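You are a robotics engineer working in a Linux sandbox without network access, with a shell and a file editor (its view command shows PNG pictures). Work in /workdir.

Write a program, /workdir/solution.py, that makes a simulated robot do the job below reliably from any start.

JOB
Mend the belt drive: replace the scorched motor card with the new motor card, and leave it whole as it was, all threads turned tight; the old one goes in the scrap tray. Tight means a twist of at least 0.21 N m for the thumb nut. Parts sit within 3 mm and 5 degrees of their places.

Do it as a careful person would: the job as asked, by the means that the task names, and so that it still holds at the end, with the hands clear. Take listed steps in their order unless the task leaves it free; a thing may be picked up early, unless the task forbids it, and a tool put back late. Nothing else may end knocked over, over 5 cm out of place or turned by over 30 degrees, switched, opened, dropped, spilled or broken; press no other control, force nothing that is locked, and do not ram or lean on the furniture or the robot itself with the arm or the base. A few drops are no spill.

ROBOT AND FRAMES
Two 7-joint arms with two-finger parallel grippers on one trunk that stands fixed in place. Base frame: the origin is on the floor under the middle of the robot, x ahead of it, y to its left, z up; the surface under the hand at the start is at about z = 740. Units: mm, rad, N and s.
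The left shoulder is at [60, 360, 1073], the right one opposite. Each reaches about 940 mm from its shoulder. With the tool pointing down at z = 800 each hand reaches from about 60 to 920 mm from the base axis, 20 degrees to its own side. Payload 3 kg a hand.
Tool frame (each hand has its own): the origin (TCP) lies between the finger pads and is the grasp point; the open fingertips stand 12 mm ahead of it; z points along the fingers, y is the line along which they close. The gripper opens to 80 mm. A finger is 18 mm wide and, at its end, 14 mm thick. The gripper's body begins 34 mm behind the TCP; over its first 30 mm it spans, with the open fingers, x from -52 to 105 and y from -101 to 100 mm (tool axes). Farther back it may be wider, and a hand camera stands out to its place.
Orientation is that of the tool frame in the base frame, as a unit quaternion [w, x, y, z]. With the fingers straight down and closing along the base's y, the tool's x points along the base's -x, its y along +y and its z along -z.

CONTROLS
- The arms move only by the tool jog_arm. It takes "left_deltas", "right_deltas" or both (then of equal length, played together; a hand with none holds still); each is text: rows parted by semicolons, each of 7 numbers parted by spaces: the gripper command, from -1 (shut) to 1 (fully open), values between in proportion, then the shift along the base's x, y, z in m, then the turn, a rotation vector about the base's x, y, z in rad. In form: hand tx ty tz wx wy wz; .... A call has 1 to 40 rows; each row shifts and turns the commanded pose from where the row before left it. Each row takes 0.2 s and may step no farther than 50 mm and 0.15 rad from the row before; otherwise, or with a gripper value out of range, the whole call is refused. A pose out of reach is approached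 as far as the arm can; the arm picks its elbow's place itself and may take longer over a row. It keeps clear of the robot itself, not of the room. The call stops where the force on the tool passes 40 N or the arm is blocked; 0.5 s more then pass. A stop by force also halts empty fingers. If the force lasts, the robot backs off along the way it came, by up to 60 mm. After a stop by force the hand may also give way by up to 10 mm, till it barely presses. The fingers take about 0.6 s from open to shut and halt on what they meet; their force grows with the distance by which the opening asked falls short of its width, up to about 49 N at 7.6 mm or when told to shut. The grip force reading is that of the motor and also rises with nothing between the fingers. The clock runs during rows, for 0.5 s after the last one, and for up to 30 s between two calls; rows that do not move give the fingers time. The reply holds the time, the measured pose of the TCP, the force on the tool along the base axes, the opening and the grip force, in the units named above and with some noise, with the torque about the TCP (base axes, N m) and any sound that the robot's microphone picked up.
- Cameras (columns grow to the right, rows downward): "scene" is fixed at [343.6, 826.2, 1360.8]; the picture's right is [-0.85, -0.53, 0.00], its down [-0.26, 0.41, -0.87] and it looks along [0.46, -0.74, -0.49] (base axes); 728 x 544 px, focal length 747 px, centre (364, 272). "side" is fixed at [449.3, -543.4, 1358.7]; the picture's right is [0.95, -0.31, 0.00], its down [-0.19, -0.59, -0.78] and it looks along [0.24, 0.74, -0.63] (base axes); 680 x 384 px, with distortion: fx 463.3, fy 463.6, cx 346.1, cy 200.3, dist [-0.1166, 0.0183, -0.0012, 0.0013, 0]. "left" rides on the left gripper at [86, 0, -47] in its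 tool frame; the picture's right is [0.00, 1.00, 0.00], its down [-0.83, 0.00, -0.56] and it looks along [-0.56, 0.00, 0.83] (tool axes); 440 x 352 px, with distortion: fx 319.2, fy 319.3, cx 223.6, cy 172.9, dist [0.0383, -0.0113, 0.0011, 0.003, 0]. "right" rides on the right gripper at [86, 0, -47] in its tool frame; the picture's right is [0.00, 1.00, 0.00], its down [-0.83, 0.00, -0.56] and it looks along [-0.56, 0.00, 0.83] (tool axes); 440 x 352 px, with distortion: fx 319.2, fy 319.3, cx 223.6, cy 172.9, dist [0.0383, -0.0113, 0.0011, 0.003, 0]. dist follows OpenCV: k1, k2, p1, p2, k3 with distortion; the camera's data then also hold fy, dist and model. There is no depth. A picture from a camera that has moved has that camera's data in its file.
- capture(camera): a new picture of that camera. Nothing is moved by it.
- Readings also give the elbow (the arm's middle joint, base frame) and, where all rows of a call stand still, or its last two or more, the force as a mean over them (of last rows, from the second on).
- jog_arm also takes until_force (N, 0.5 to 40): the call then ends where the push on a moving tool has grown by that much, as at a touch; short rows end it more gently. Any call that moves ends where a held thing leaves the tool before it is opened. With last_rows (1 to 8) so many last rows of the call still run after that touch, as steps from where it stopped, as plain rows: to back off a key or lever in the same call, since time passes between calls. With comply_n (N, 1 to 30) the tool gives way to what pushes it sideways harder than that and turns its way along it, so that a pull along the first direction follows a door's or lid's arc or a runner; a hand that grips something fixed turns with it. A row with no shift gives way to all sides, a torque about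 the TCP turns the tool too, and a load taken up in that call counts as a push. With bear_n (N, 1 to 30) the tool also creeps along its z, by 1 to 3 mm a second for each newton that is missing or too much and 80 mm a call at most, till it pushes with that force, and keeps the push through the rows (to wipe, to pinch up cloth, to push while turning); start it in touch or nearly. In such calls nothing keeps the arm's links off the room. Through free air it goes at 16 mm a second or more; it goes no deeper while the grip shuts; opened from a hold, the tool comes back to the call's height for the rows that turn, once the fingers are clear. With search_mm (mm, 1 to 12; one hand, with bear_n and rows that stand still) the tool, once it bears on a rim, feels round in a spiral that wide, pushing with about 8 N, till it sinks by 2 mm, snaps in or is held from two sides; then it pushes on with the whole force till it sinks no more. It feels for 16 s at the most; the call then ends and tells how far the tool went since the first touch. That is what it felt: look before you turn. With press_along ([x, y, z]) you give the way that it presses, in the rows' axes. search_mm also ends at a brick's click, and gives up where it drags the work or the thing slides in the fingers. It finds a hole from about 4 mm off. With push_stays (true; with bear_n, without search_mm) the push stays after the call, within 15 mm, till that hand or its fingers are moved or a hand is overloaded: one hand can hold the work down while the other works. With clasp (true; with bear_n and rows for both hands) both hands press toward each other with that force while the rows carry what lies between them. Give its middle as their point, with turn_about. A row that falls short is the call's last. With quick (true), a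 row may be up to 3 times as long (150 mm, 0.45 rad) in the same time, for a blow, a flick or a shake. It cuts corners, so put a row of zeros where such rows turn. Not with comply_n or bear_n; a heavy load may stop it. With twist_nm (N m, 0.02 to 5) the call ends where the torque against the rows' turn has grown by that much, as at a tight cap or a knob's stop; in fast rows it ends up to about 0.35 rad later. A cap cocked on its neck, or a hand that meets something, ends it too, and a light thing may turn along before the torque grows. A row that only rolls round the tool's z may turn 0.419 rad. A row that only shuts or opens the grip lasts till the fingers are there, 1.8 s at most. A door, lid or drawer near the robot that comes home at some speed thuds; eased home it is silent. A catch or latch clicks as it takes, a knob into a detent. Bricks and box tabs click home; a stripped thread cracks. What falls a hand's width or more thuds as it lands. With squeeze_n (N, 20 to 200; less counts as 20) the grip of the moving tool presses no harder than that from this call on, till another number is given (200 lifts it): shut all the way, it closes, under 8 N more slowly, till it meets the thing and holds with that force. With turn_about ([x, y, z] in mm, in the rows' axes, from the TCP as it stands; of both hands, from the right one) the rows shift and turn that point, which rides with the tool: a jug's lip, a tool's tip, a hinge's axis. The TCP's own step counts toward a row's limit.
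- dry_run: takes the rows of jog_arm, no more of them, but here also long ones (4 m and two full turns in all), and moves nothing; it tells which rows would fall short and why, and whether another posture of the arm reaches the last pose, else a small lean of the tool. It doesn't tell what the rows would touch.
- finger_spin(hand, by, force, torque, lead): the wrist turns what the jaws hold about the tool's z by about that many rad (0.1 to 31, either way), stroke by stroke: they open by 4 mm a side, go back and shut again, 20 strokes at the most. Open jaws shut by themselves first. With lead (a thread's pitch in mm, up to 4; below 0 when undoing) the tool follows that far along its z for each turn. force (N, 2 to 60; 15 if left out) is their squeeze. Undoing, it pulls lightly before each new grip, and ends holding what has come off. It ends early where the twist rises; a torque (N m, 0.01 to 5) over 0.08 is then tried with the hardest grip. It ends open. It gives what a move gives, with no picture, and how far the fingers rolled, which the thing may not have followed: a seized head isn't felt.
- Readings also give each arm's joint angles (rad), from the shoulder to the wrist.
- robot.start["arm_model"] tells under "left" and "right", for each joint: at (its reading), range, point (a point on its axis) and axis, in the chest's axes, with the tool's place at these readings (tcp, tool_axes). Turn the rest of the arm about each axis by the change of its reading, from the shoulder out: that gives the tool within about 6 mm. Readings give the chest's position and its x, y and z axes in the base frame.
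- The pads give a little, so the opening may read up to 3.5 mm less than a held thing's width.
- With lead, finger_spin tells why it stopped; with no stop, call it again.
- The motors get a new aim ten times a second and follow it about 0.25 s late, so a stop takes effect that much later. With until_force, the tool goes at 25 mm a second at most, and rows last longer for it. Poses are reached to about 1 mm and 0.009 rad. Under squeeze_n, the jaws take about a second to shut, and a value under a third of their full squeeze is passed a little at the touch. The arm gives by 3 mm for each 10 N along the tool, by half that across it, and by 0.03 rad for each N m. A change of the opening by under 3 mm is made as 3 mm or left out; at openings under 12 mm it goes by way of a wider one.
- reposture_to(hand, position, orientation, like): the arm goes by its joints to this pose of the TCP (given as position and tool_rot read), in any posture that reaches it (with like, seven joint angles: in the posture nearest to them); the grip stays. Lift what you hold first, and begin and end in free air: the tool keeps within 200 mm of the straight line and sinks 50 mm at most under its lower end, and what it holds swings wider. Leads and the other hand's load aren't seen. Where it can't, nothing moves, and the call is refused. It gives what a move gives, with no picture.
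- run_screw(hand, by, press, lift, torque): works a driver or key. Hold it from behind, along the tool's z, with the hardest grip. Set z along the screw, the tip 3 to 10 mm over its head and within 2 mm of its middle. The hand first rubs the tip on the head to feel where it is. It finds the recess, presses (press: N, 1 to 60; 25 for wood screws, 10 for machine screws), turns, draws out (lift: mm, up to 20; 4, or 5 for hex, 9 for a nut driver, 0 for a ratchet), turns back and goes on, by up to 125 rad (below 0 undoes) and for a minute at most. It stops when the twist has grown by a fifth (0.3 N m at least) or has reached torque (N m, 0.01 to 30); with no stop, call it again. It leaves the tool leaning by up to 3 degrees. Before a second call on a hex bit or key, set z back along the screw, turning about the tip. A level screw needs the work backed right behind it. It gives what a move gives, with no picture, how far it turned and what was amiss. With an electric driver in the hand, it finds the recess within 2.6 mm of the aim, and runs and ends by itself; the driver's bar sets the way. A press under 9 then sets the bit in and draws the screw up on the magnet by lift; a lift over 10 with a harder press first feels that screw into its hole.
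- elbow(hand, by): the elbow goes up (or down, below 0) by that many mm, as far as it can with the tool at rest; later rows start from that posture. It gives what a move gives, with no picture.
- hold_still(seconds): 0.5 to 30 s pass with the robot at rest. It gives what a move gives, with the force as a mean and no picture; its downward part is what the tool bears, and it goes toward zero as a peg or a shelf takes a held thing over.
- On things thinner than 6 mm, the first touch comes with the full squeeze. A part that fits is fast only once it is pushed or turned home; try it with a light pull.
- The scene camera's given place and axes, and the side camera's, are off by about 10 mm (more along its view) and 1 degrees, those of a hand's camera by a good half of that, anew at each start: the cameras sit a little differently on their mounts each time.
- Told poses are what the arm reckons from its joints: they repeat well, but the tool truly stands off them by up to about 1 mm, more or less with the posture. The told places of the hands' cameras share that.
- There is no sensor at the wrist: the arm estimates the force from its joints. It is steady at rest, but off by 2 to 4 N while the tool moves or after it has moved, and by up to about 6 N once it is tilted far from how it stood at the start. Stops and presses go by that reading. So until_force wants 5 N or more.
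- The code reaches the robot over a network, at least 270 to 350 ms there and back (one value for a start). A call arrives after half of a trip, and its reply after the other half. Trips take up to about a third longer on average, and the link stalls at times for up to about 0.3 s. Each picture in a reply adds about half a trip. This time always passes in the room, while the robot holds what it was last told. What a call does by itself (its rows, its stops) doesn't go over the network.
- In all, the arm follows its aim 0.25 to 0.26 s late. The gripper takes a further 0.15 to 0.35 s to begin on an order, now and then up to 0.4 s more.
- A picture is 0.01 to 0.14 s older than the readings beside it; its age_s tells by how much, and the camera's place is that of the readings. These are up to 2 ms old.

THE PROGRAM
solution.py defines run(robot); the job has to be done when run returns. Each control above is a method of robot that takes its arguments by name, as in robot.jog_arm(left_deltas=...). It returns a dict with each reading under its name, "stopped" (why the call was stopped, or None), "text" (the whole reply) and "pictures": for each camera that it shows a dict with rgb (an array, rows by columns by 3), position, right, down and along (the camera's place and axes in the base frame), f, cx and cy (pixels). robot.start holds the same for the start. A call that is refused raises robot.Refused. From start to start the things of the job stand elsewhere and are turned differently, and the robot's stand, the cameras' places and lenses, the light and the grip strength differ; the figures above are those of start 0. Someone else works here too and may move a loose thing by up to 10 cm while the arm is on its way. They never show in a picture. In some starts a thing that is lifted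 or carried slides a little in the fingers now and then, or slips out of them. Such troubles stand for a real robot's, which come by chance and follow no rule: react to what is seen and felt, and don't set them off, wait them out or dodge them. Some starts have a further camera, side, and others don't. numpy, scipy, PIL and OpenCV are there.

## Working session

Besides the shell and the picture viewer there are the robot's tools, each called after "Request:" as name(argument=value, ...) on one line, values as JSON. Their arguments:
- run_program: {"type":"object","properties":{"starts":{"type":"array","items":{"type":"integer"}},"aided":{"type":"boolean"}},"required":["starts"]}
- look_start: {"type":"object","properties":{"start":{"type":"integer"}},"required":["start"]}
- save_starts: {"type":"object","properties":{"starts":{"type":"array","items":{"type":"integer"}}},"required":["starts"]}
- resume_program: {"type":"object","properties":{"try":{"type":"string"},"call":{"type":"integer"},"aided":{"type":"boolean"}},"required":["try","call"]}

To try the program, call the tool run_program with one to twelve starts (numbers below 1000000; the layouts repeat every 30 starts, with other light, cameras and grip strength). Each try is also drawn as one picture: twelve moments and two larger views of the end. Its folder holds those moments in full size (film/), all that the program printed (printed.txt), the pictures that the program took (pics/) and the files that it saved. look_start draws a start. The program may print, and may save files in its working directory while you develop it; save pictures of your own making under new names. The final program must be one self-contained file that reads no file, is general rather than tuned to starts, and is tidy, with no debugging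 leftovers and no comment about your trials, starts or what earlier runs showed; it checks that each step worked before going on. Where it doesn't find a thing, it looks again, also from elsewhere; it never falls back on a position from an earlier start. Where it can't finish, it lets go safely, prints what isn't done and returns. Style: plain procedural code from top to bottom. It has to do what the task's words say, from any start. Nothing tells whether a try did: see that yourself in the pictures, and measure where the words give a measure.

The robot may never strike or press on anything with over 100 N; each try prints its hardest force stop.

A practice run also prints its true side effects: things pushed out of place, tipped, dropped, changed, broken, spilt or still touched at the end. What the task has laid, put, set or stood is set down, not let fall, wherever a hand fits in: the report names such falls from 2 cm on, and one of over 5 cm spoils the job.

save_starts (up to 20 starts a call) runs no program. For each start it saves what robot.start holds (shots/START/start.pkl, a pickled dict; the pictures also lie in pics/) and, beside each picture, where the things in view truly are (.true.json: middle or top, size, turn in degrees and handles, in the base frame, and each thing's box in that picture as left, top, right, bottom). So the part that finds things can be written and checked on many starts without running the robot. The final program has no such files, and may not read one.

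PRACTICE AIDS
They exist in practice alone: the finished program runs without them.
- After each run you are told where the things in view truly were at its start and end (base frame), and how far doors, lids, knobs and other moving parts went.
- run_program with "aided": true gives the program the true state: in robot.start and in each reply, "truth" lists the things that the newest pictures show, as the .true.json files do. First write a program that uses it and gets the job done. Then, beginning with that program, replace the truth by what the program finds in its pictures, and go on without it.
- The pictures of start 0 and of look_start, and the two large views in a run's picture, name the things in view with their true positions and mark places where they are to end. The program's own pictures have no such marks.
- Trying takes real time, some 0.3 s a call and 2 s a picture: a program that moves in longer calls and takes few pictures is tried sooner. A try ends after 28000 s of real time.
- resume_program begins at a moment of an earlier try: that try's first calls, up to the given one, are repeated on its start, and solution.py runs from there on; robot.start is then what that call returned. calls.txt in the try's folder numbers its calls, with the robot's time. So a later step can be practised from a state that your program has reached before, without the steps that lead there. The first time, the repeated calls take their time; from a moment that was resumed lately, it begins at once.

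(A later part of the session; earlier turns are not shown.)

Request:
run_program(starts=[120,121,122,123,124,125,126,127,128,129,130,131], aided=false)

```text
start 120: the program ran to its end; ended at 1351 s after 531 calls; force stops 0; side effects: none; picture: runs/040_start120/film.png
truly, at the start (base frame, mm): drive chassis middle [739.0, 179.0, 810.0], turned -71.0 degrees; drive cover middle [739.0, 179.0, 842.0], turned -71.0 degrees; motor card middle [836.0, 452.0, 781.0], turned -102.0 degrees; thumb nut middle [714.0, 251.0, 878.0], turned -71.0 degrees; thumb nut middle [764.0, 106.0, 878.0], turned -71.0 degrees; scrap top [757.0, -99.0, 744.0], turned -90.0 degrees; scrap tray middle [757.0, -99.0, 752.0], turned -90.0 degrees
truly, at the end (base frame, mm): drive chassis middle [739.0, 178.0, 810.0], turned -71.0 degrees; drive cover middle [739.0, 179.0, 842.0], turned -71.0 degrees; motor card middle [739.0, 179.0, 791.0], turned -71.0 degrees; thumb nut middle [713.0, 251.0, 878.0], turned -77.0 degrees; thumb nut middle [764.0, 106.0, 878.0], turned -61.0 degrees; scorched motor card middle [777.0, -84.0, 747.0], turned -90.0 degrees; scrap top [757.0, -99.0, 744.0], turned -90.0 degrees; loupe middle [610.0, -680.0, 767.0], turned -90.0 degrees; swab tube middle [618.0, -750.0, 782.0], turned -90.0 degrees

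start 121: the program ran to its end; ended at 1244 s after 485 calls; force stops 0; side effects: none; picture: runs/040_start121/film.png
truly, at the start (base frame, mm): drive chassis middle [762.0, 132.0, 810.0], turned -90.0 degrees; drive cover middle [762.0, 132.0, 842.0], turned -90.0 degrees; motor card middle [803.0, 373.0, 781.0], turned -122.0 degrees; thumb nut middle [762.0, 209.0, 878.0], turned -90.0 degrees; thumb nut middle [762.0, 55.0, 878.0], turned -90.0 degrees; scrap top [718.0, -83.0, 744.0], turned -18.0 degrees; scrap tray middle [718.0, -83.0, 752.0], turned -18.0 degrees
truly, at the end (base frame, mm): drive chassis middle [761.0, 131.0, 810.0], turned -90.0 degrees; drive cover middle [762.0, 132.0, 842.0], turned -90.0 degrees; motor card middle [761.0, 131.0, 791.0], turned -90.0 degrees; thumb nut middle [762.0, 208.0, 878.0], turned -71.0 degrees; thumb nut middle [761.0, 54.0, 878.0], turned -101.0 degrees; scorched motor card middle [724.0, -63.0, 747.0], turned 162.0 degrees; scrap top [718.0, -83.0, 744.0], turned -18.0 degrees; loupe middle [610.0, -680.0, 767.0], turned -90.0 degrees; swab tube middle [618.0, -750.0, 782.0], turned -90.0 degrees

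start 122: the program ran to its end; ended at 1293 s after 491 calls; force stops 0; side effects: none; picture: runs/040_start122/film.png
truly, at the start (base frame, mm): drive chassis middle [737.0, -78.0, 810.0], turned -103.0 degrees; drive cover middle [737.0, -78.0, 842.0], turned -103.0 degrees; motor card middle [889.0, 346.0, 781.0], turned -103.0 degrees; thumb nut middle [754.0, -3.0, 878.0], turned -103.0 degrees; thumb nut middle [719.0, -153.0, 878.0], turned -103.0 degrees; scrap top [816.0, -338.0, 744.0], turned -76.0 degrees
truly, at the end (base frame, mm): drive chassis middle [736.0, -79.0, 810.0], turned -103.0 degrees; drive cover middle [737.0, -79.0, 842.0], turned -103.0 degrees; motor card middle [736.0, -80.0, 791.0], turned -103.0 degrees; thumb nut middle [753.0, -4.0, 878.0], turned -95.0 degrees; thumb nut middle [719.0, -155.0, 878.0], turned -76.0 degrees; scorched motor card middle [836.0, -334.0, 747.0], turned -75.0 degrees; scrap top [816.0, -338.0, 744.0], turned -76.0 degrees

start 123: the program ran to its end; ended at 1298 s after 514 calls; force stops 0; side effects: none; picture: runs/040_start123/film.png
truly, at the start (base frame, mm): drive chassis middle [739.0, 97.0, 810.0], turned -131.0 degrees; drive cover middle [739.0, 97.0, 842.0], turned -131.0 degrees; motor card middle [816.0, 361.0, 781.0], turned -78.0 degrees; thumb nut middle [790.0, 155.0, 878.0], turned -131.0 degrees; thumb nut middle [689.0, 39.0, 878.0], turned -131.0 degrees; scrap top [903.0, -200.0, 744.0], turned -118.0 degrees; card holder middle [816.0, 361.0, 752.0], turned -78.0 degrees
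truly, at the end (base frame, mm): drive chassis middle [740.0, 98.0, 810.0], turned -131.0 degrees; drive cover middle [741.0, 98.0, 842.0], turned -131.0 degrees; motor card middle [740.0, 98.0, 791.0], turned -131.0 degrees; thumb nut middle [791.0, 156.0, 878.0], turned -121.0 degrees; thumb nut middle [689.0, 40.0, 878.0], turned -114.0 degrees; scorched motor card middle [911.0, -210.0, 747.0], turned -114.0 degrees; scrap top [903.0, -200.0, 744.0], turned -118.0 degrees

start 124: the program ran to its end; ended at 1229 s after 514 calls; force stops 0; side effects: none; picture: runs/040_start124/film.png
truly, at the start (base frame, mm): drive chassis middle [707.0, 110.0, 810.0], turned -82.0 degrees; drive cover middle [707.0, 110.0, 842.0], turned -82.0 degrees; motor card middle [746.0, 505.0, 781.0], turned -92.0 degrees; thumb nut middle [696.0, 186.0, 878.0], turned -82.0 degrees; thumb nut middle [717.0, 34.0, 878.0], turned -82.0 degrees; scrap top [870.0, -122.0, 744.0], turned -96.0 degrees
truly, at the end (base frame, mm): drive chassis middle [708.0, 110.0, 810.0], turned -82.0 degrees; drive cover middle [708.0, 111.0, 842.0], turned -82.0 degrees; motor card middle [708.0, 110.0, 791.0], turned -82.0 degrees; thumb nut middle [697.0, 186.0, 878.0], turned -72.0 degrees; thumb nut middle [718.0, 34.0, 878.0], turned -52.0 degrees; scorched motor card middle [887.0, -117.0, 747.0], turned 92.0 degrees; scrap top [870.0, -122.0, 744.0], turned -96.0 degrees; loupe middle [610.0, -630.0, 767.0], turned -90.0 degrees; swab tube middle [618.0, -700.0, 782.0], turned -90.0 degrees; air blower middle [683.0, -635.0, 801.0], turned -90.0 degrees

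start 125: the program ran to its end; ended at 1482 s after 574 calls; force stops 0; side effects: none; picture: runs/040_start125/film.png
truly, at the start (base frame, mm): drive chassis middle [761.0, 95.0, 810.0], turned -52.0 degrees; drive cover middle [761.0, 95.0, 842.0], turned -52.0 degrees; motor card middle [754.0, 369.0, 781.0], turned -61.0 degrees; thumb nut middle [714.0, 155.0, 878.0], turned -52.0 degrees; thumb nut middle [809.0, 34.0, 878.0], turned -52.0 degrees; scrap top [733.0, -180.0, 744.0], turned -110.0 degrees; scrap tray middle [733.0, -180.0, 752.0], turned -110.0 degrees; card holder middle [754.0, 369.0, 752.0], turned -61.0 degrees
truly, at the end (base frame, mm): drive chassis middle [762.0, 94.0, 810.0], turned -52.0 degrees; drive cover middle [762.0, 95.0, 842.0], turned -52.0 degrees; motor card middle [762.0, 94.0, 791.0], turned -52.0 degrees; thumb nut middle [714.0, 155.0, 878.0], turned -50.0 degrees; thumb nut middle [809.0, 33.0, 878.0], turned -16.0 degrees; scorched motor card middle [757.0, -173.0, 747.0], turned 71.0 degrees; scrap top [733.0, -180.0, 744.0], turned -110.0 degrees
Setback: the fan plate did not come down flat.
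Setback: the card comb is no longer between the fingers.

start 126: the program ran to its end; ended at 1268 s after 473 calls; force stops 0; side effects: none; picture: runs/040_start126/film.png
truly, at the start (base frame, mm): drive chassis middle [668.0, 109.0, 810.0], turned -103.0 degrees; drive cover middle [668.0, 109.0, 842.0], turned -103.0 degrees; motor card middle [772.0, 326.0, 781.0], turned -69.0 degrees; thumb nut middle [685.0, 184.0, 878.0], turned -103.0 degrees; thumb nut middle [650.0, 34.0, 878.0], turned -103.0 degrees; scrap top [767.0, -132.0, 744.0], turned -5.0 degrees; card holder middle [772.0, 326.0, 752.0], turned -69.0 degrees; scrap tray middle [767.0, -132.0, 752.0], turned -5.0 degrees
truly, at the end (base frame, mm): drive chassis middle [667.0, 109.0, 810.0], turned -103.0 degrees; drive cover middle [668.0, 109.0, 842.0], turned -103.0 degrees; motor card middle [667.0, 109.0, 791.0], turned -103.0 degrees; thumb nut middle [685.0, 184.0, 878.0], turned -86.0 degrees; thumb nut middle [650.0, 34.0, 878.0], turned -90.0 degrees; scorched motor card middle [768.0, -114.0, 747.0], turned -5.0 degrees; scrap top [767.0, -132.0, 744.0], turned -5.0 degrees

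start 127: the program ran to its end; ended at 1361 s after 517 calls; force stops 0; side effects: none; picture: runs/040_start127/film.png
truly, at the start (base frame, mm): drive chassis middle [696.0, 168.0, 810.0], turned -135.0 degrees; drive cover middle [696.0, 168.0, 842.0], turned -135.0 degrees; motor card middle [909.0, 215.0, 781.0], turned -73.0 degrees; thumb nut middle [750.0, 222.0, 878.0], turned -135.0 degrees; thumb nut middle [641.0, 113.0, 878.0], turned -135.0 degrees; scrap top [788.0, -171.0, 744.0], turned -114.0 degrees; scrap tray middle [788.0, -171.0, 752.0], turned -114.0 degrees
truly, at the end (base frame, mm): drive chassis middle [696.0, 169.0, 810.0], turned -135.0 degrees; drive cover middle [696.0, 169.0, 842.0], turned -135.0 degrees; motor card middle [696.0, 169.0, 791.0], turned -135.0 degrees; thumb nut middle [750.0, 224.0, 878.0], turned -142.0 degrees; thumb nut middle [642.0, 114.0, 878.0], turned -117.0 degrees; scorched motor card middle [806.0, -180.0, 747.0], turned -115.0 degrees; scrap top [788.0, -171.0, 744.0], turned -114.0 degrees
Setback: the cover slipped out of the fingers.

start 128: the program ran to its end; ended at 1477 s after 553 calls; force stops 0; side effects: none; picture: runs/040_start128/film.png
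truly, at the start (base frame, mm): drive chassis middle [688.0, 254.0, 810.0], turned -106.0 degrees; drive cover middle [688.0, 254.0, 842.0], turned -106.0 degrees; motor card middle [906.0, 366.0, 781.0], turned -90.0 degrees; thumb nut middle [709.0, 327.0, 878.0], turned -106.0 degrees; thumb nut middle [666.0, 180.0, 878.0], turned -106.0 degrees; scrap top [791.0, -3.0, 744.0], turned 125.0 degrees
truly, at the end (base frame, mm): drive chassis middle [686.0, 252.0, 810.0], turned -106.0 degrees; drive cover middle [687.0, 253.0, 842.0], turned -106.0 degrees; motor card middle [686.0, 252.0, 791.0], turned -106.0 degrees; thumb nut middle [708.0, 326.0, 878.0], turned -107.0 degrees; thumb nut middle [664.0, 178.0, 878.0], turned -98.0 degrees; scorched motor card middle [809.0, 0.0, 747.0], turned -61.0 degrees; scrap top [791.0, -3.0, 744.0], turned 125.0 degrees; loupe middle [610.0, -730.0, 767.0], turned -90.0 degrees

start 129: the program ran to its end; ended at 1763 s after 591 calls; force stops 0; side effects: none; picture: runs/040_start129/film.png
truly, at the start (base frame, mm): drive chassis middle [702.0, 152.0, 810.0], turned -103.0 degrees; drive cover middle [702.0, 152.0, 842.0], turned -103.0 degrees; motor card middle [823.0, 434.0, 781.0], turned -59.0 degrees; thumb nut middle [720.0, 227.0, 878.0], turned -103.0 degrees; thumb nut middle [685.0, 77.0, 878.0], turned -103.0 degrees; scrap top [775.0, -97.0, 744.0], turned -112.0 degrees; scrap tray middle [775.0, -97.0, 752.0], turned -112.0 degrees
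truly, at the end (base frame, mm): drive chassis middle [702.0, 152.0, 810.0], turned -103.0 degrees; drive cover middle [703.0, 152.0, 842.0], turned -103.0 degrees; motor card middle [702.0, 152.0, 791.0], turned -104.0 degrees; thumb nut middle [684.0, 77.0, 878.0], turned 28.0 degrees; thumb nut middle [720.0, 227.0, 878.0], turned 162.0 degrees; scorched motor card middle [794.0, -104.0, 747.0], turned -113.0 degrees; scrap top [775.0, -97.0, 744.0], turned -112.0 degrees; loupe middle [610.0, -680.0, 767.0], turned -90.0 degrees; swab tube middle [618.0, -750.0, 782.0], turned -90.0 degrees
Setback: the thumb nut cannot be taken where it lies.
Setback: the thumb nut cannot be taken where it lies.
Setback: the thumb nut cannot be taken where it lies.
Setback: the thumb nut cannot be taken where it lies.
Setback: the thumb nut cannot be taken where it lies.
Setback: the thumb nut slipped out of the fingers.
Setback: the thumb nut cannot be taken where it lies.

start 130: the program ran to its end; ended at 1353 s after 512 calls; force stops 0; side effects: none; picture: runs/040_start130/film.png
truly, at the start (base frame, mm): drive chassis middle [767.0, 89.0, 810.0], turned -72.0 degrees; drive cover middle [767.0, 89.0, 842.0], turned -72.0 degrees; motor card middle [834.0, 404.0, 781.0], turned -67.0 degrees; thumb nut middle [743.0, 162.0, 878.0], turned -72.0 degrees; thumb nut middle [790.0, 15.0, 878.0], turned -72.0 degrees; scrap top [743.0, -176.0, 744.0], turned -65.0 degrees; card holder middle [834.0, 404.0, 752.0], turned -67.0 degrees; scrap tray middle [743.0, -176.0, 752.0], turned -65.0 degrees
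truly, at the end (base frame, mm): drive chassis middle [767.0, 89.0, 810.0], turned -73.0 degrees; drive cover middle [767.0, 89.0, 842.0], turned -73.0 degrees; motor card middle [767.0, 88.0, 791.0], turned -73.0 degrees; thumb nut middle [744.0, 162.0, 878.0], turned -50.0 degrees; thumb nut middle [790.0, 15.0, 878.0], turned -58.0 degrees; scorched motor card middle [763.0, -168.0, 747.0], turned -65.0 degrees; scrap top [743.0, -176.0, 744.0], turned -65.0 degrees; loupe middle [610.0, -730.0, 767.0], turned -90.0 degrees
Setback: the air filter is no longer between the fingers.
Setback: the air filter cannot be taken where it lies.

start 131: the program ran to its end; ended at 1396 s after 554 calls; force stops 0; side effects: none; picture: runs/040_start131/film.png
truly, at the start (base frame, mm): drive chassis middle [788.0, -49.0, 810.0], turned -152.0 degrees; drive cover middle [788.0, -49.0, 842.0], turned -152.0 degrees; motor card middle [875.0, 275.0, 781.0], turned -104.0 degrees; thumb nut middle [856.0, -14.0, 878.0], turned -152.0 degrees; thumb nut middle [720.0, -85.0, 878.0], turned -152.0 degrees; scrap top [805.0, -273.0, 744.0], turned -91.0 degrees; scrap tray middle [805.0, -273.0, 752.0], turned -91.0 degrees
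truly, at the end (base frame, mm): drive chassis middle [787.0, -48.0, 810.0], turned -152.0 degrees; drive cover middle [788.0, -49.0, 842.0], turned -152.0 degrees; motor card middle [787.0, -49.0, 791.0], turned -152.0 degrees; thumb nut middle [855.0, -12.0, 878.0], turned -132.0 degrees; thumb nut middle [719.0, -85.0, 878.0], turned -161.0 degrees; scorched motor card middle [821.0, -274.0, 747.0], turned -91.0 degrees; scrap top [805.0, -273.0, 744.0], turned -91.0 degrees
Setback: the fingers did not get round the fan plate.
```

```bash
cd /workdir && ls runs/040_start129 runs/040_start129/film | head -40; cat /tmp/v2.py; grep -c . runs/040_start129/calls.txt; grep -n "finger_spin" runs/040_start129/calls.txt | cut -c1-260
```

```text
runs/040_start129:
calls.txt
film
film.png
pics
printed.txt
solution.py

runs/040_start129/film:
00_0s.png
01_58s.png
02_113s.png
03_163s.png
04_274s.png
05_382s.png
06_594s.png
07_820s.png
08_1052s.png
09_1263s.png
10_1559s.png
11_1763s.png
import cv2,numpy as np
ims=[]
for s in range(108,120):
    im=cv2.imread(f'/workdir/runs/038_start{s}/film.png'); im=im[600:,:640]
    im=cv2.resize(im[:,40:600],None,fx=0.8,fy=0.8,interpolation=cv2.INTER_AREA); cv2.putText(im,str(s),(8,24),0,.8,(0,0,255),2); ims.append(im)
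cv2.imwrite('/workdir/v/a.png',np.vstack([np.hstack(ims[i:i+4]) for i in (0,4,8)]))
591
484:484 1377.9 s finger_spin
485:485 1390.9 s finger_spin
568:568 1703.8 s finger_spin
569:569 1716.8 s finger_spin
```

View /workdir/runs/040_start129/film.png

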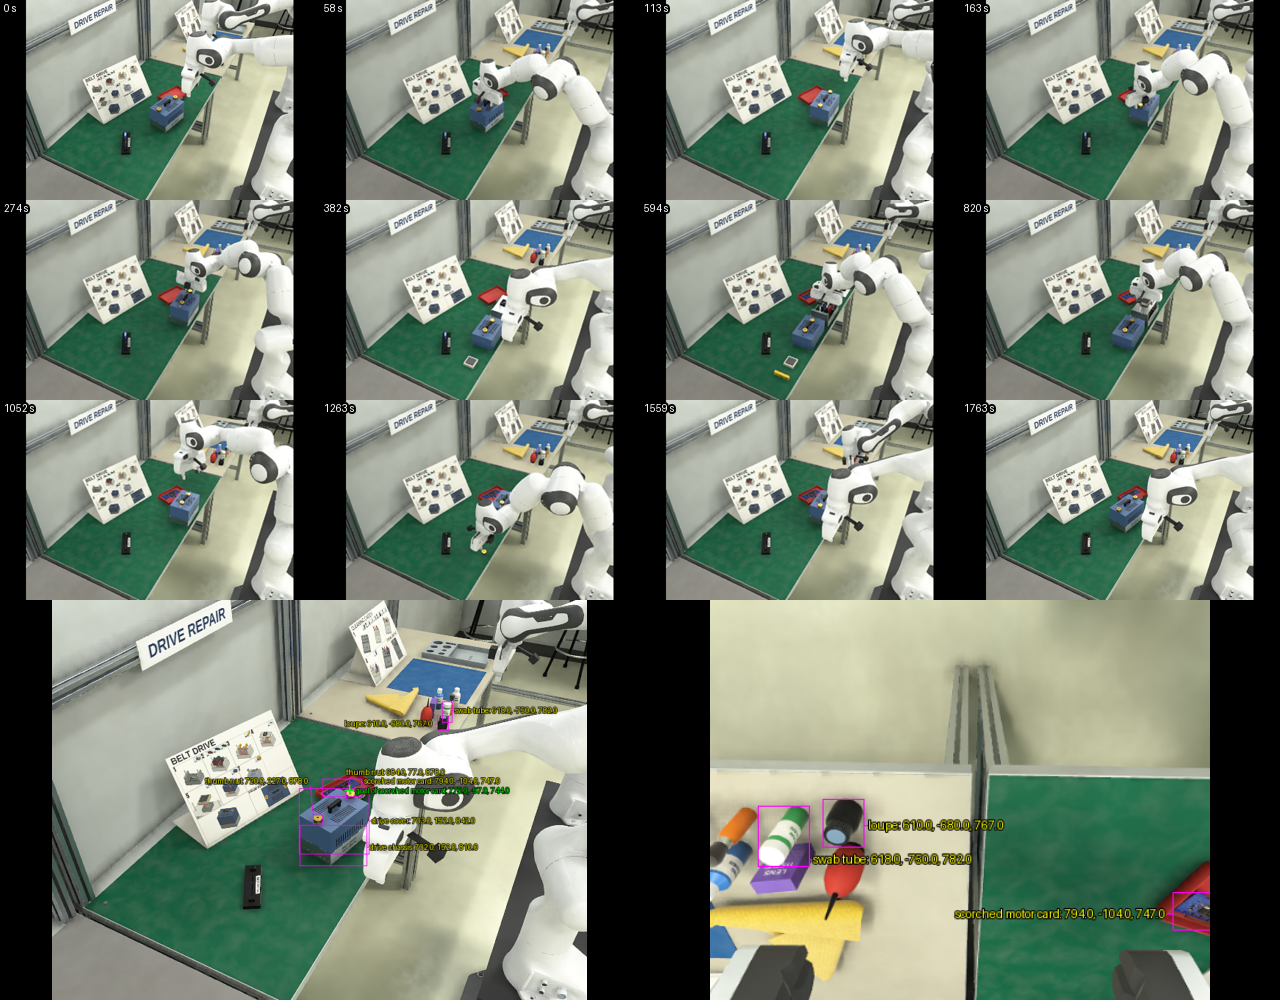

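```bash
cd /workdir && sed -i 's/range(108,120)/range(120,132)/; s/038_start/040_start/' /tmp/v2.py && python /tmp/v2.py && cat runs/040_start129/printed.txt; ls runs/040_start129/pics | grep png | tr '\n' ' '; echo; sed -n '372,470p' runs/040_start129/calls.txt | awk '{printf "%s:%s:%s  ", $1,$2,$4} END{print ""}'
```

```text
Setback: the thumb nut cannot be taken where it lies.
Setback: the thumb nut cannot be taken where it lies.
Setback: the thumb nut cannot be taken where it lies.
Setback: the thumb nut cannot be taken where it lies.
Setback: the thumb nut cannot be taken where it lies.
Setback: the thumb nut slipped out of the fingers.
Setback: the thumb nut cannot be taken where it lies.
000_left.png 000_right.png 000_scene.png 000_side.png 003_right.png 007_left.png 009_left.png 012_left.png 015_left.png 017_left.png 020_left.png 022_left.png 025_left.png 030_left.png 043_left.png 047_right.png 049_right.png 052_right.png 055_right.png 059_left.png 062_left.png 065_left.png 096_left.png 104_left.png 132_left.png 140_left.png 149_left.png 151_left.png 159_left.png 167_left.png 169_left.png 177_right.png 184_right.png 187_right.png 194_right.png 202_right.png 204_right.png 212_left.png 221_left.png 223_left.png 231_left.png 238_left.png 240_left.png 241_left.png 248_left.png 250_left.png 252_left.png 254_left.png 262_left.png 264_left.png 277_left.png 279_left.png 281_left.png 283_left.png 289_left.png 293_left.png 295_left.png 302_left.png 306_right.png 308_right.png 310_right.png 314_right.png 318_right.png 321_right.png 327_right.png 334_right.png 336_right.png 338_right.png 341_right.png 345_right.png 349_right.png 351_right.png 359_right.png 363_left.png 365_left.png 367_left.png 371_left.png 375_left.png 377_left.png 386_left.png 388_left.png 390_left.png 392_left.png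 397_left.png 401_left.png 403_left.png 413_left.png 415_left.png 417_left.png 419_left.png 421_left.png 423_left.png 426_left.png 428_left.png 430_left.png 432_left.png 434_left.png 436_left.png 438_left.png 441_left.png 443_left.png 445_left.png 447_left.png 450_left.png 452_left.png 454_left.png 456_left.png 458_left.png 460_left.png 477_left.png 479_left.png 481_left.png 497_left.png 499_left.png 501_left.png 503_left.png 505_left.png 513_left.png 515_left.png 545_left.png 548_left.png 550_left.png 552_left.png 554_left.png 556_left.png 558_left.png 560_left.png 562_left.png 564_left.png 567_left.png 586_right.png 588_right.png 590_right.png 593_left.png 595_left.png 603_left.png 605_left.png 633_left.png 635_left.png 640_left.png 650_left.png 
372:887.4:capture  373:892.4:jog_arm  374:892.7:capture  375:925.9:jog_arm  376:926.3:capture  377:929.2:jog_arm  378:929.6:capture  379:931.3:jog_arm  380:931.6:capture  381:934.8:jog_arm  382:935.1:capture  383:940.2:jog_arm  384:940.5:capture  385:966.4:jog_arm  386:966.7:capture  387:970.1:jog_arm  388:970.5:capture  389:975.5:jog_arm  390:975.8:capture  391:1009.0:jog_arm  392:1009.5:capture  393:1012.7:jog_arm  394:1013.1:capture  395:1018.1:jog_arm  396:1018.5:capture  397:1051.7:jog_arm  398:1052.0:capture  399:1055.3:jog_arm  400:1055.7:capture  401:1060.8:jog_arm  402:1061.1:capture  403:1094.3:jog_arm  404:1094.7:capture  405:1098.8:jog_arm  406:1099.1:capture  407:1104.2:jog_arm  408:1104.5:capture  409:1136.7:jog_arm  410:1138.4:jog_arm  411:1139.9:jog_arm  412:1141.2:jog_arm  413:1142.8:jog_arm  414:1146.9:jog_arm  415:1148.4:jog_arm  416:1152.1:jog_arm  417:1153.2:jog_arm  418:1157.2:jog_arm  419:1159.5:jog_arm  420:1161.0:jog_arm  421:1168.1:jog_arm  422:1169.6:jog_arm  423:1174.8:jog_arm  424:1175.1:capture  425:1178.3:jog_arm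  426:1178.7:capture  427:1183.8:jog_arm  428:1184.2:capture  429:1199.1:jog_arm  430:1201.0:jog_arm  431:1202.4:jog_arm  432:1206.3:jog_arm  433:1208.0:jog_arm  434:1210.1:jog_arm  435:1213.0:jog_arm  436:1216.7:jog_arm  437:1219.9:jog_arm  438:1224.6:jog_arm  439:1226.2:jog_arm  440:1227.8:jog_arm  441:1229.9:jog_arm  442:1234.6:jog_arm  443:1234.9:capture  444:1238.1:jog_arm  445:1238.5:capture  446:1243.5:jog_arm  447:1243.8:capture  448:1255.3:jog_arm  449:1255.7:capture  450:1260.7:jog_arm  451:1261.0:capture  452:1263.0:jog_arm  453:1264.8:jog_arm  454:1268.8:jog_arm  455:1270.7:jog_arm  456:1272.5:jog_arm  457:1275.3:jog_arm  458:1275.7:capture  459:1279.9:jog_arm  460:1280.2:capture  461:1281.9:jog_arm  462:1283.2:jog_arm  463:1284.5:jog_arm  464:1286.4:jog_arm  465:1289.2:jog_arm  466:1291.5:jog_arm  467:1295.6:jog_arm  468:1300.4:jog_arm  469:1304.6:jog_arm  470:1309.5:jog_arm  
```

View /workdir/v/a.png

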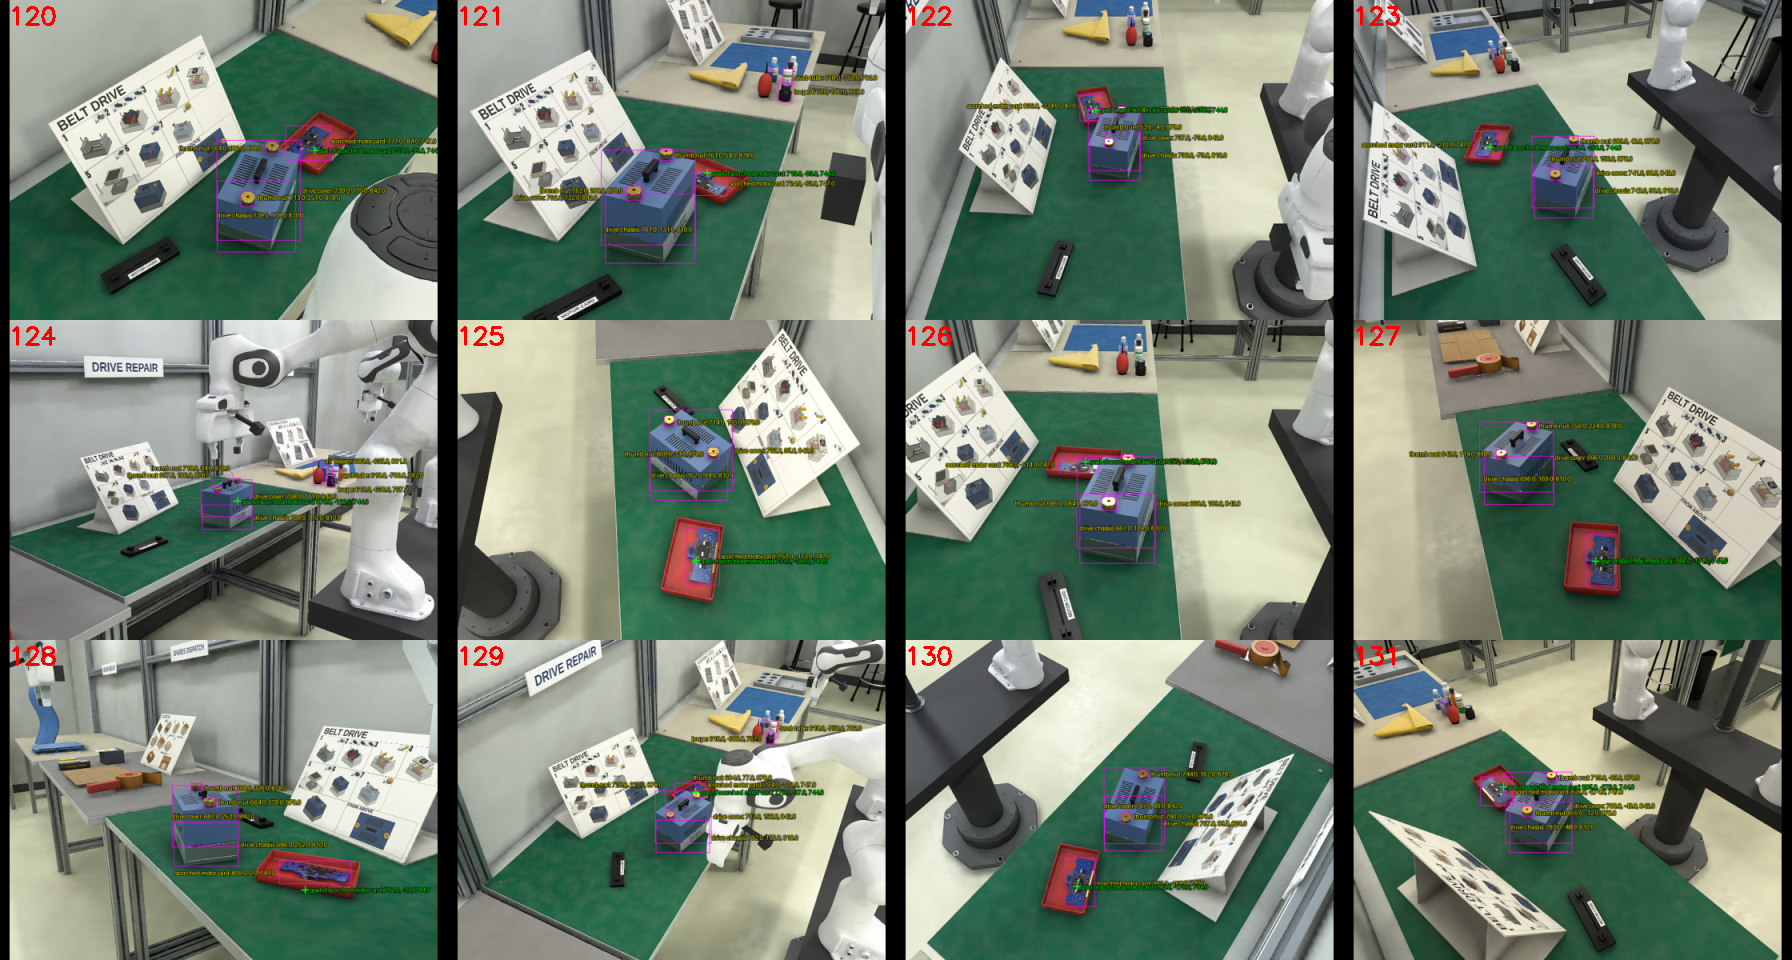

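```bash
cd /workdir && cat > /tmp/v3.py <<'EOF'
import cv2,numpy as np,glob
ns=[349,351,359,363,365,371,375,377,386,388,390,392,397,401,403,413,415,417,419,421,423,426,428,430,441,443,445,450,456,458,477,479,481,497,499,503,505,513,515,545,548,550,556,562,564,567,586,588,590,593,595,603,605,633,635,640]
ims=[]
for n in ns:
    f=glob.glob(f'/workdir/runs/040_start129/pics/{n:03d}_*.png')[0]
    im=cv2.resize(cv2.imread(f),(240,192),interpolation=cv2.INTER_AREA); cv2.putText(im,str(n),(4,18),0,.6,(0,0,255),2); ims.append(im)
cv2.imwrite('/workdir/v/b.png',np.vstack([np.hstack(ims[i:i+8]) for i in range(0,56,8)]))
EOF
python /tmp/v3.py
```

```text
(no output)
```

View /workdir/v/b.png

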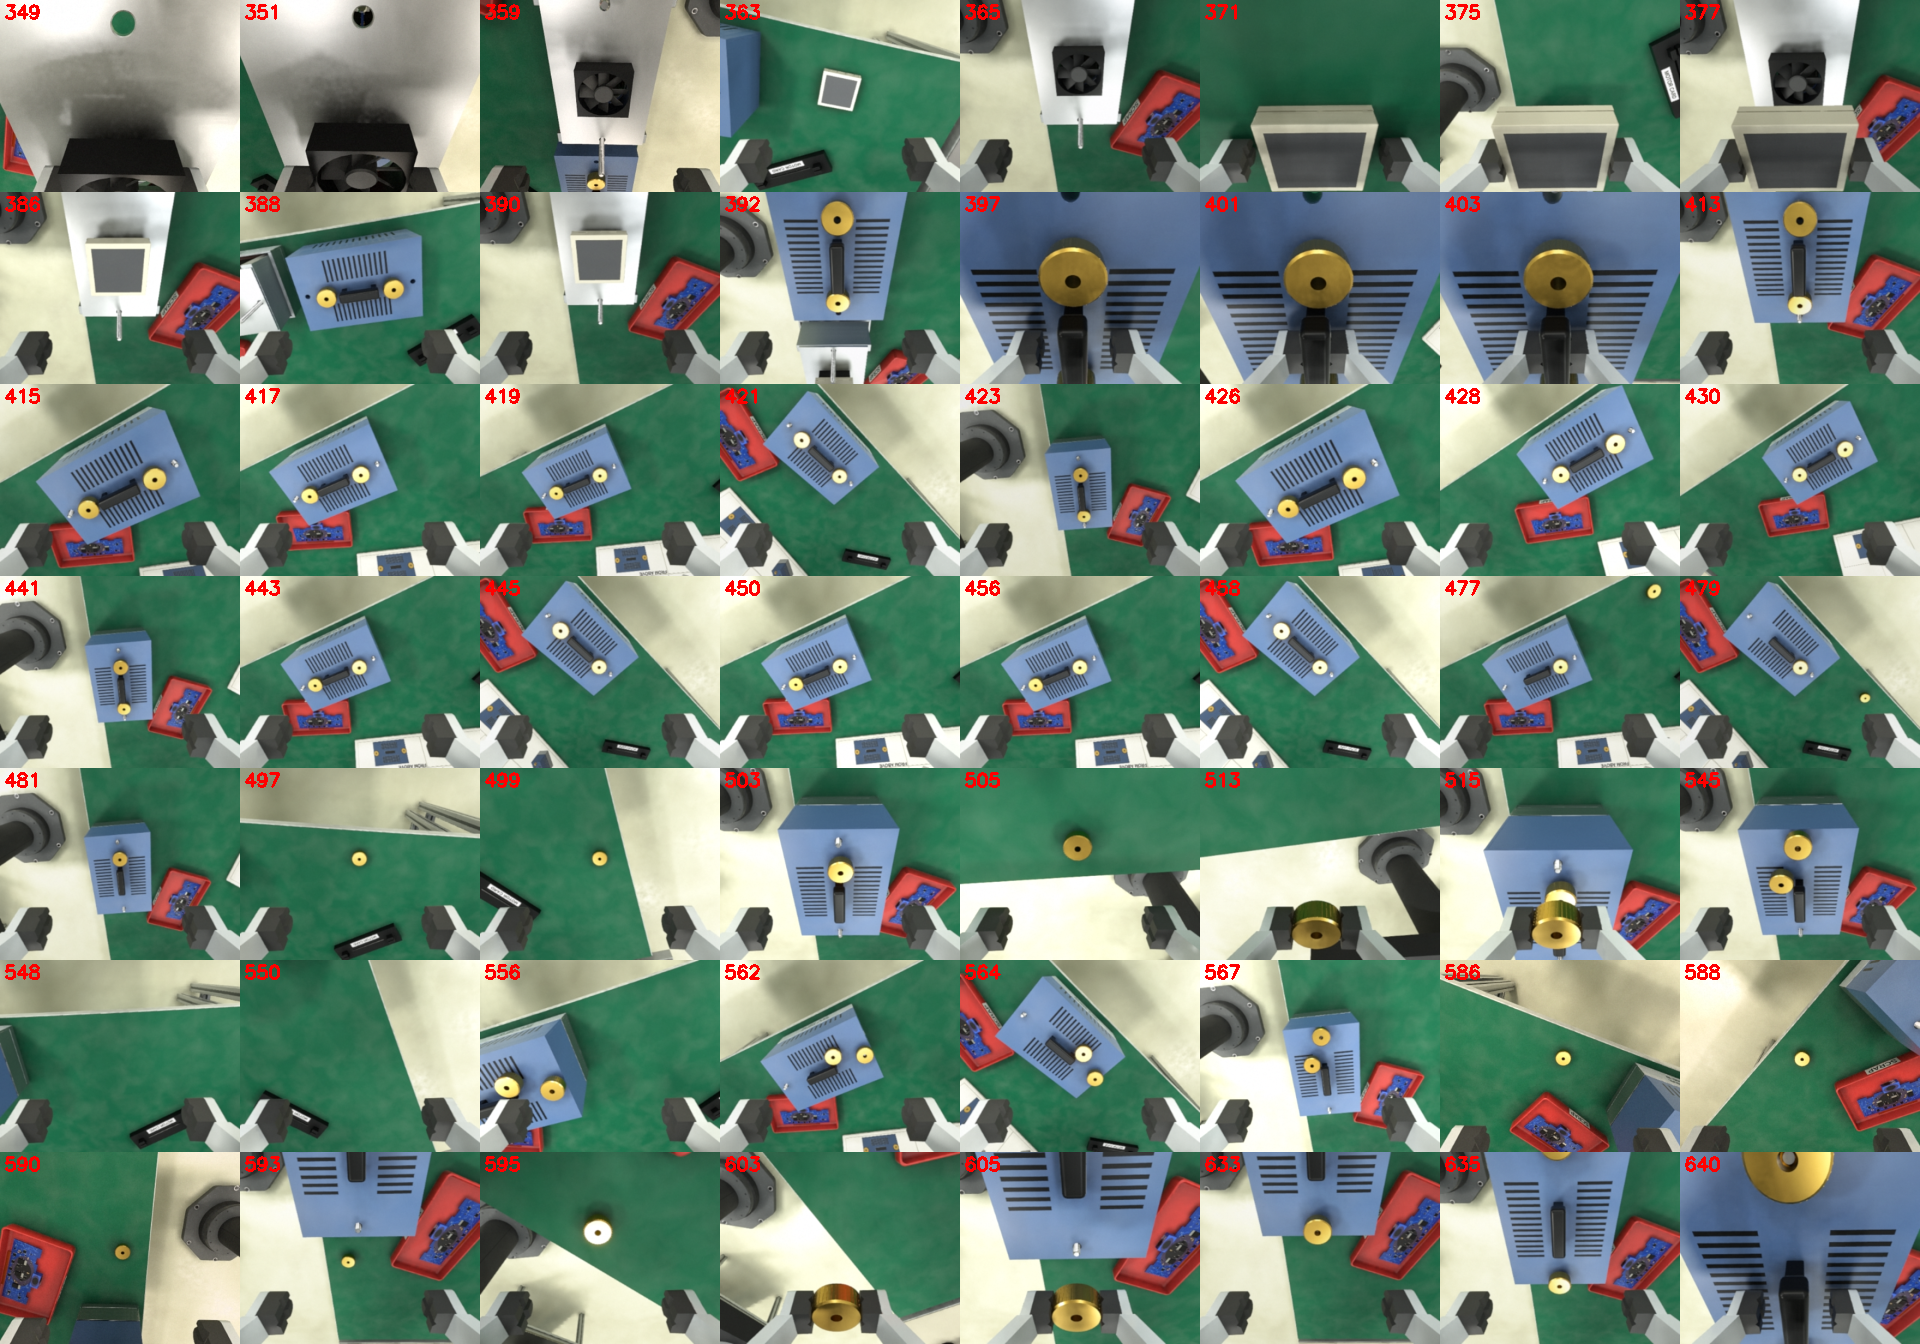

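```bash
cd /workdir && sed -n 55,125p src/b_parts.py; grep -n "def recognise" -A22 src/*.py; grep -n "def likeness" -A22 src/c_vision.py; grep -n "def make_view" -A32 src/c_vision.py; cat runs/040_start129/pics/417_left.json; sed -n 360,378p runs/040_start129/calls.txt
```

```text
def rolled(*angles):
    return [frame(roll=angle) for angle in angles]


X, Y, Z = np.eye(3)
drive = part('drive', CLOSED, [STEEL], grip=fingers_down(z=148), opening=40, width=13.8)
holder = part('card holder', HOLDER + shifted(CARD, z=HOLDER_Z), [BLUE])
tray = part('scrap tray', TRAY, [RED])
nuts = [part('thumb nut', NUT, [YELLOW], NUT_BOSS, period=15, grip=fingers_down(z=15), opening=42, width=26.7,
             glossy=True, on=drive, seat=frame(x, 0, NUT_Z), entry=15, rests=6.0, hands=('left',),
             hold=('left', fingers_down(z=15)), perch=frame(47 * np.sign(x), 0, 82),
             postures=rolled(0, 90, -90, 180), handles=[(10 * Z, X, 26.7)], tight=False, tries=0)
        for x in (-STUD_X, STUD_X)]
cover = part('cover', COVER, [STEEL], grip=fingers_down(z=100), opening=40, width=13.8,
             on=drive, seat=frame(z=COVER_Z), entry=53, handles=[(102 * Z, Y, 13.8), (102 * Z, X, 49.7)])
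air_filter = part('air filter', FILTER, [LIGHT, DARK], period=90, grip=fingers_down(z=13), opening=76, width=57.5,
                  on=drive, seat=frame(z=FILTER_Z), entry=10,
                  postures=rolled(0, 90, -90), handles=[(y * Y + 7 * Z, X, 57.5) for y in (0, 18, -18)])
plate = part('fan plate', PLATE, [LIGHT, DARK], grip=fingers_down(z=17), opening=70, width=49.7,
             on=drive, seat=frame(z=PLATE_Z), entry=54, handles=[(13 * Z, Y, 49.7), (13 * Z, X, 49.7)])
combs = [part('card comb', COMB, [YELLOW], COMB_SLITS, grip=fingers_down(0, -19, 23, -90, 22), opening=19, width=13.2,
              on=drive, seat=frame(x, 0, COMB_Z), entry=15,
              postures=rolled(0, 90, -90, 180) + [frame(pitch=90), frame(pitch=-90)],
              handles=[(y * Y + 10 * Z, axis, width) for y in (0, 19, 38) for axis, width in ((X, 13.2), (Z, 18.8))])
         for x in (-COMB_X, COMB_X)]
old_card, new_card = (part(name, CARD, [BLUE], grip=fingers_down(z=67, pitch=10), opening=16, width=9.5,
                           on=on, seat=frame(z=CARD_Z), perch=frame(z=HOLDER_Z), entry=82, rests=5.7,
                           postures=rolled(0, 86, -86, 108, -108, 65, -65),
                           handles=[(69 * Z, X, 31.5), (67 * Z, Y, 9.5)])
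                      for name, on in (('scorched card', drive), ('new card', holder)))
CASING = nuts + [cover, air_filter, plate] + combs
PARKING_ORDER = [cover, plate, air_filter] + combs
THINGS = CASING + [old_card, new_card, drive, holder, tray]


def rest_on(thing, carrier):
    """Notes that the thing is now in or on the carrier, or (None) on its own, and how drive and holder then look."""
    thing['on'] = carrier
    closed = cover['on'] is drive
    solids = BASE + STUDS if closed else CHASSIS + STUDS
    for t in nuts + [cover] if closed else THINGS:
        if t['on'] is drive:
            solids = solids + shifted(t['shape']['solids'], *t['seat'][:3, 3])
    drive['shape'] = model(solids)
    stocked = new_card['on'] is holder
    holder.update(shape=model(HOLDER + shifted(CARD, z=HOLDER_Z) * stocked), colours=[BLUE if stocked else DARK])


def is_card(thing):
    return thing['shape']['solids'] is CARD


def whereabouts(thing):
    if thing['on'] is None:
        return thing['pose']
    return whereabouts(thing['on']) @ thing['seat' if thing['on'] is drive else 'perch']


src/f_handle.py:14:def recognise(view, thing):
src/f_handle.py-15-    """Looks for the thing close to where it is believed to be, and notes its exact pose."""
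src/f_handle.py-16-    T, quality = search(view, thing['shape'], [thing['pose']], 10)
src/f_handle.py-17-    if quality > SURE:  # parallel edges can lock a fit a few mm off, so it is tried again from all sides
src/f_handle.py-18-        starts = [T @ frame(*shift) for shift in ((0, 0), (4, 0), (-4, 0), (0, 4), (0, -4))]
src/f_handle.py-19-        fits = [fit_resting([view], thing['shape'], S, (2, 1.5, 1)) for S in starts]
src/f_handle.py-20-        thing['pose'] = max([(fits[0][0], fits[0][1] + 0.03)] + fits, key=lambda fitted: fitted[1])[0]
src/f_handle.py-21-    return quality > SURE
src/f_handle.py-22-
src/f_handle.py-23-
src/f_handle.py-24-def seek(views, thing):
src/f_handle.py-25-    """Looks for the thing anywhere in the pictures. Labels are taken to face the robot."""
src/f_handle.py-26-    size = np.ptp(thing['shape']['corners'], axis=0)
src/f_handle.py-27-    heading = -90 if thing['pose'] is None else yaw_of(thing['pose'])
src/f_handle.py-28-    best, best_merit = None, 0.0
src/f_handle.py-29-    for level, view in product((0, -16, 16), views):  # an uncalibrated camera misjudges the distance
src/f_handle.py-30-        if level and (best_merit > 0.7 or calibrated[view['hand']]):
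src/f_handle.py-31-            continue
src/f_handle.py-32-        patches = blobs(view, thing['colours'], TABLE + size[2] / 2, 0.08 * size[0] * size[1], 3 * size @ size)
src/f_handle.py-33-        last_seen = [] if thing['pose'] is None else [(thing['pose'][:3, 3], 110)]
src/f_handle.py-34-        for point, radius in [(point, 40) for point in patches[:5]] + last_seen:
src/f_handle.py-35-            guesses = [frame(*point[:2], TABLE + level, heading + a) for a in range(0, 180, 15)]
src/f_handle.py-36-            T, quality = search(view, thing['shape'], guesses, radius)
257:def likeness(view, shape, T):
258-    """How well the picture's colours bear out the model there (1 at best), and how much of it is in sight."""
259-    canvas = render(view, shape, inv(camera(view)) @ T)
260-    inside = (canvas < 255) & ~finger_mask(view)
261-    if inside.sum() < 30:
262-        return -1.0, 0.0
263-    outline = cv2.convexHull(pixels(view, apply(inv(camera(view)) @ T, shape['corners'])).astype(np.float32))
264-    seen = np.zeros(canvas.shape, np.uint8)
265-    cv2.fillConvexPoly(seen, outline.astype(np.int32), 1)
266-    share = (seen & ~finger_mask(view)).sum() / max(cv2.contourArea(outline), 1)
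267-    return LIKENESS[canvas[inside], view['colours'][inside]].mean(), min(share, 1.0)
268-
269-
270-def slide_model(view, shape, T, radius, scale):
271-    """Slides the model's picture by up to radius (mm); returns the best score and the pose that goes with it."""
272-    to_camera = inv(camera(view)) @ T
273-    canvas = render(view, shape, to_camera, scale)
274-    if (canvas < 255).sum() < 12:
275-        return -1.0, T
276-    middle = shape['corners'].mean(0)
277-    seen = apply(to_camera, middle)
278-    pad = int(min(radius * view['focal'][0] * scale / seen[2], 60)) + 1
279-    rim = (cv2.dilate((canvas < 255).astype(np.uint8), np.ones((7, 7), np.uint8)) > 0) & (canvas == 255)
10:def make_view(hand, picture, tool, opening, load=None):
11-    told = np.eye(4)
12-    told[:3] = np.c_[picture['right'], picture['down'], picture['along'], picture['position']]
13-    told[:3, :3] = Rotation.from_matrix(told[:3, :3]).as_matrix()
14-    rgb = cv2.GaussianBlur(picture['rgb'].astype(np.float32), (0, 0), 0.7)
15-    if hand not in white_balance:  # a camera's first picture is of the bench, whose green mat shows its colour cast
16-        mat = rgb[classify(rgb) == GREEN].sum(0, float) + MAT
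17-        white_balance[hand] = (MAT * mat[1] / mat).astype(np.float32)
18-    rgb *= white_balance[hand]
19-    return dict(hand=hand, told=told, tool=tool, opening=opening, load=load, rgb=rgb,
20-                colours=classify(rgb), focal=np.array([picture['f'], picture.get('fy', picture['f'])]),
21-                centre=np.array([picture['cx'], picture['cy']]), dist=picture.get('dist', np.zeros(5)))
22-
23-
24-def classify(rgb):
25-    r, g, b = np.moveaxis(cv2.GaussianBlur(rgb, (0, 0), 0.7) + 4, 2, 0)
26-    brightest = np.maximum(np.maximum(r, g), b)
27-    colours = np.where(brightest < 105, DARK, LIGHT).astype(np.uint8)
28-    colours[(g > 1.5 * r) & (g > 1.1 * b) & (g > 24)] = GREEN
29-    colours[(b > 1.3 * r) & (b > 1.05 * g) & (b > 45)] = STEEL
30-    colours[(b > 2.0 * r) & (b > 1.55 * g) & (b > 45)] = BLUE
31-    colours[(r > 1.5 * b) & (g > 1.3 * b) & (r > 0.85 * g) & (r > 50)] = YELLOW
32-    colours[(r > 1.6 * g) & (r > 1.6 * b) & (r > 50)] = RED
33-    return colours
34-
35-
36-def camera(view):
37-    return view['told'] @ mount_error[view['hand']]
38-
39-
40-def pixels(view, points):
41-    """Where points, given in the camera's frame, show in the picture."""
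42-    xy = np.clip(points[..., :2] / np.maximum(points[..., 2:], 1.0), -1.6, 1.6)
{"position": [523.6, 151.4, 1126.5], "right": [0.4152, 0.9098, 0.0014], "down": [0.8281, -0.3786, 0.4133], "along": [0.3766, -0.1705, -0.9105], "f": 319.2, "cx": 223.6, "cy": 172.9, "fy": 319.3, "dist": [0.0383, -0.0113, 0.0011, 0.003, 0], "model": "radial", "age_s": 0.042}360 869.5 s jog_arm
361 871.1 s jog_arm
362 872.7 s jog_arm
363 874.8 s jog_arm
364 875.1 s capture
365 878.4 s jog_arm
366 878.7 s capture
367 881.4 s jog_arm
368 881.8 s capture
369 883.5 s jog_arm
370 883.8 s capture
371 887.0 s jog_arm
372 887.4 s capture
373 892.4 s jog_arm
374 892.7 s capture
375 925.9 s jog_arm
376 926.3 s capture
377 929.2 s jog_arm
378 929.6 s capture
```

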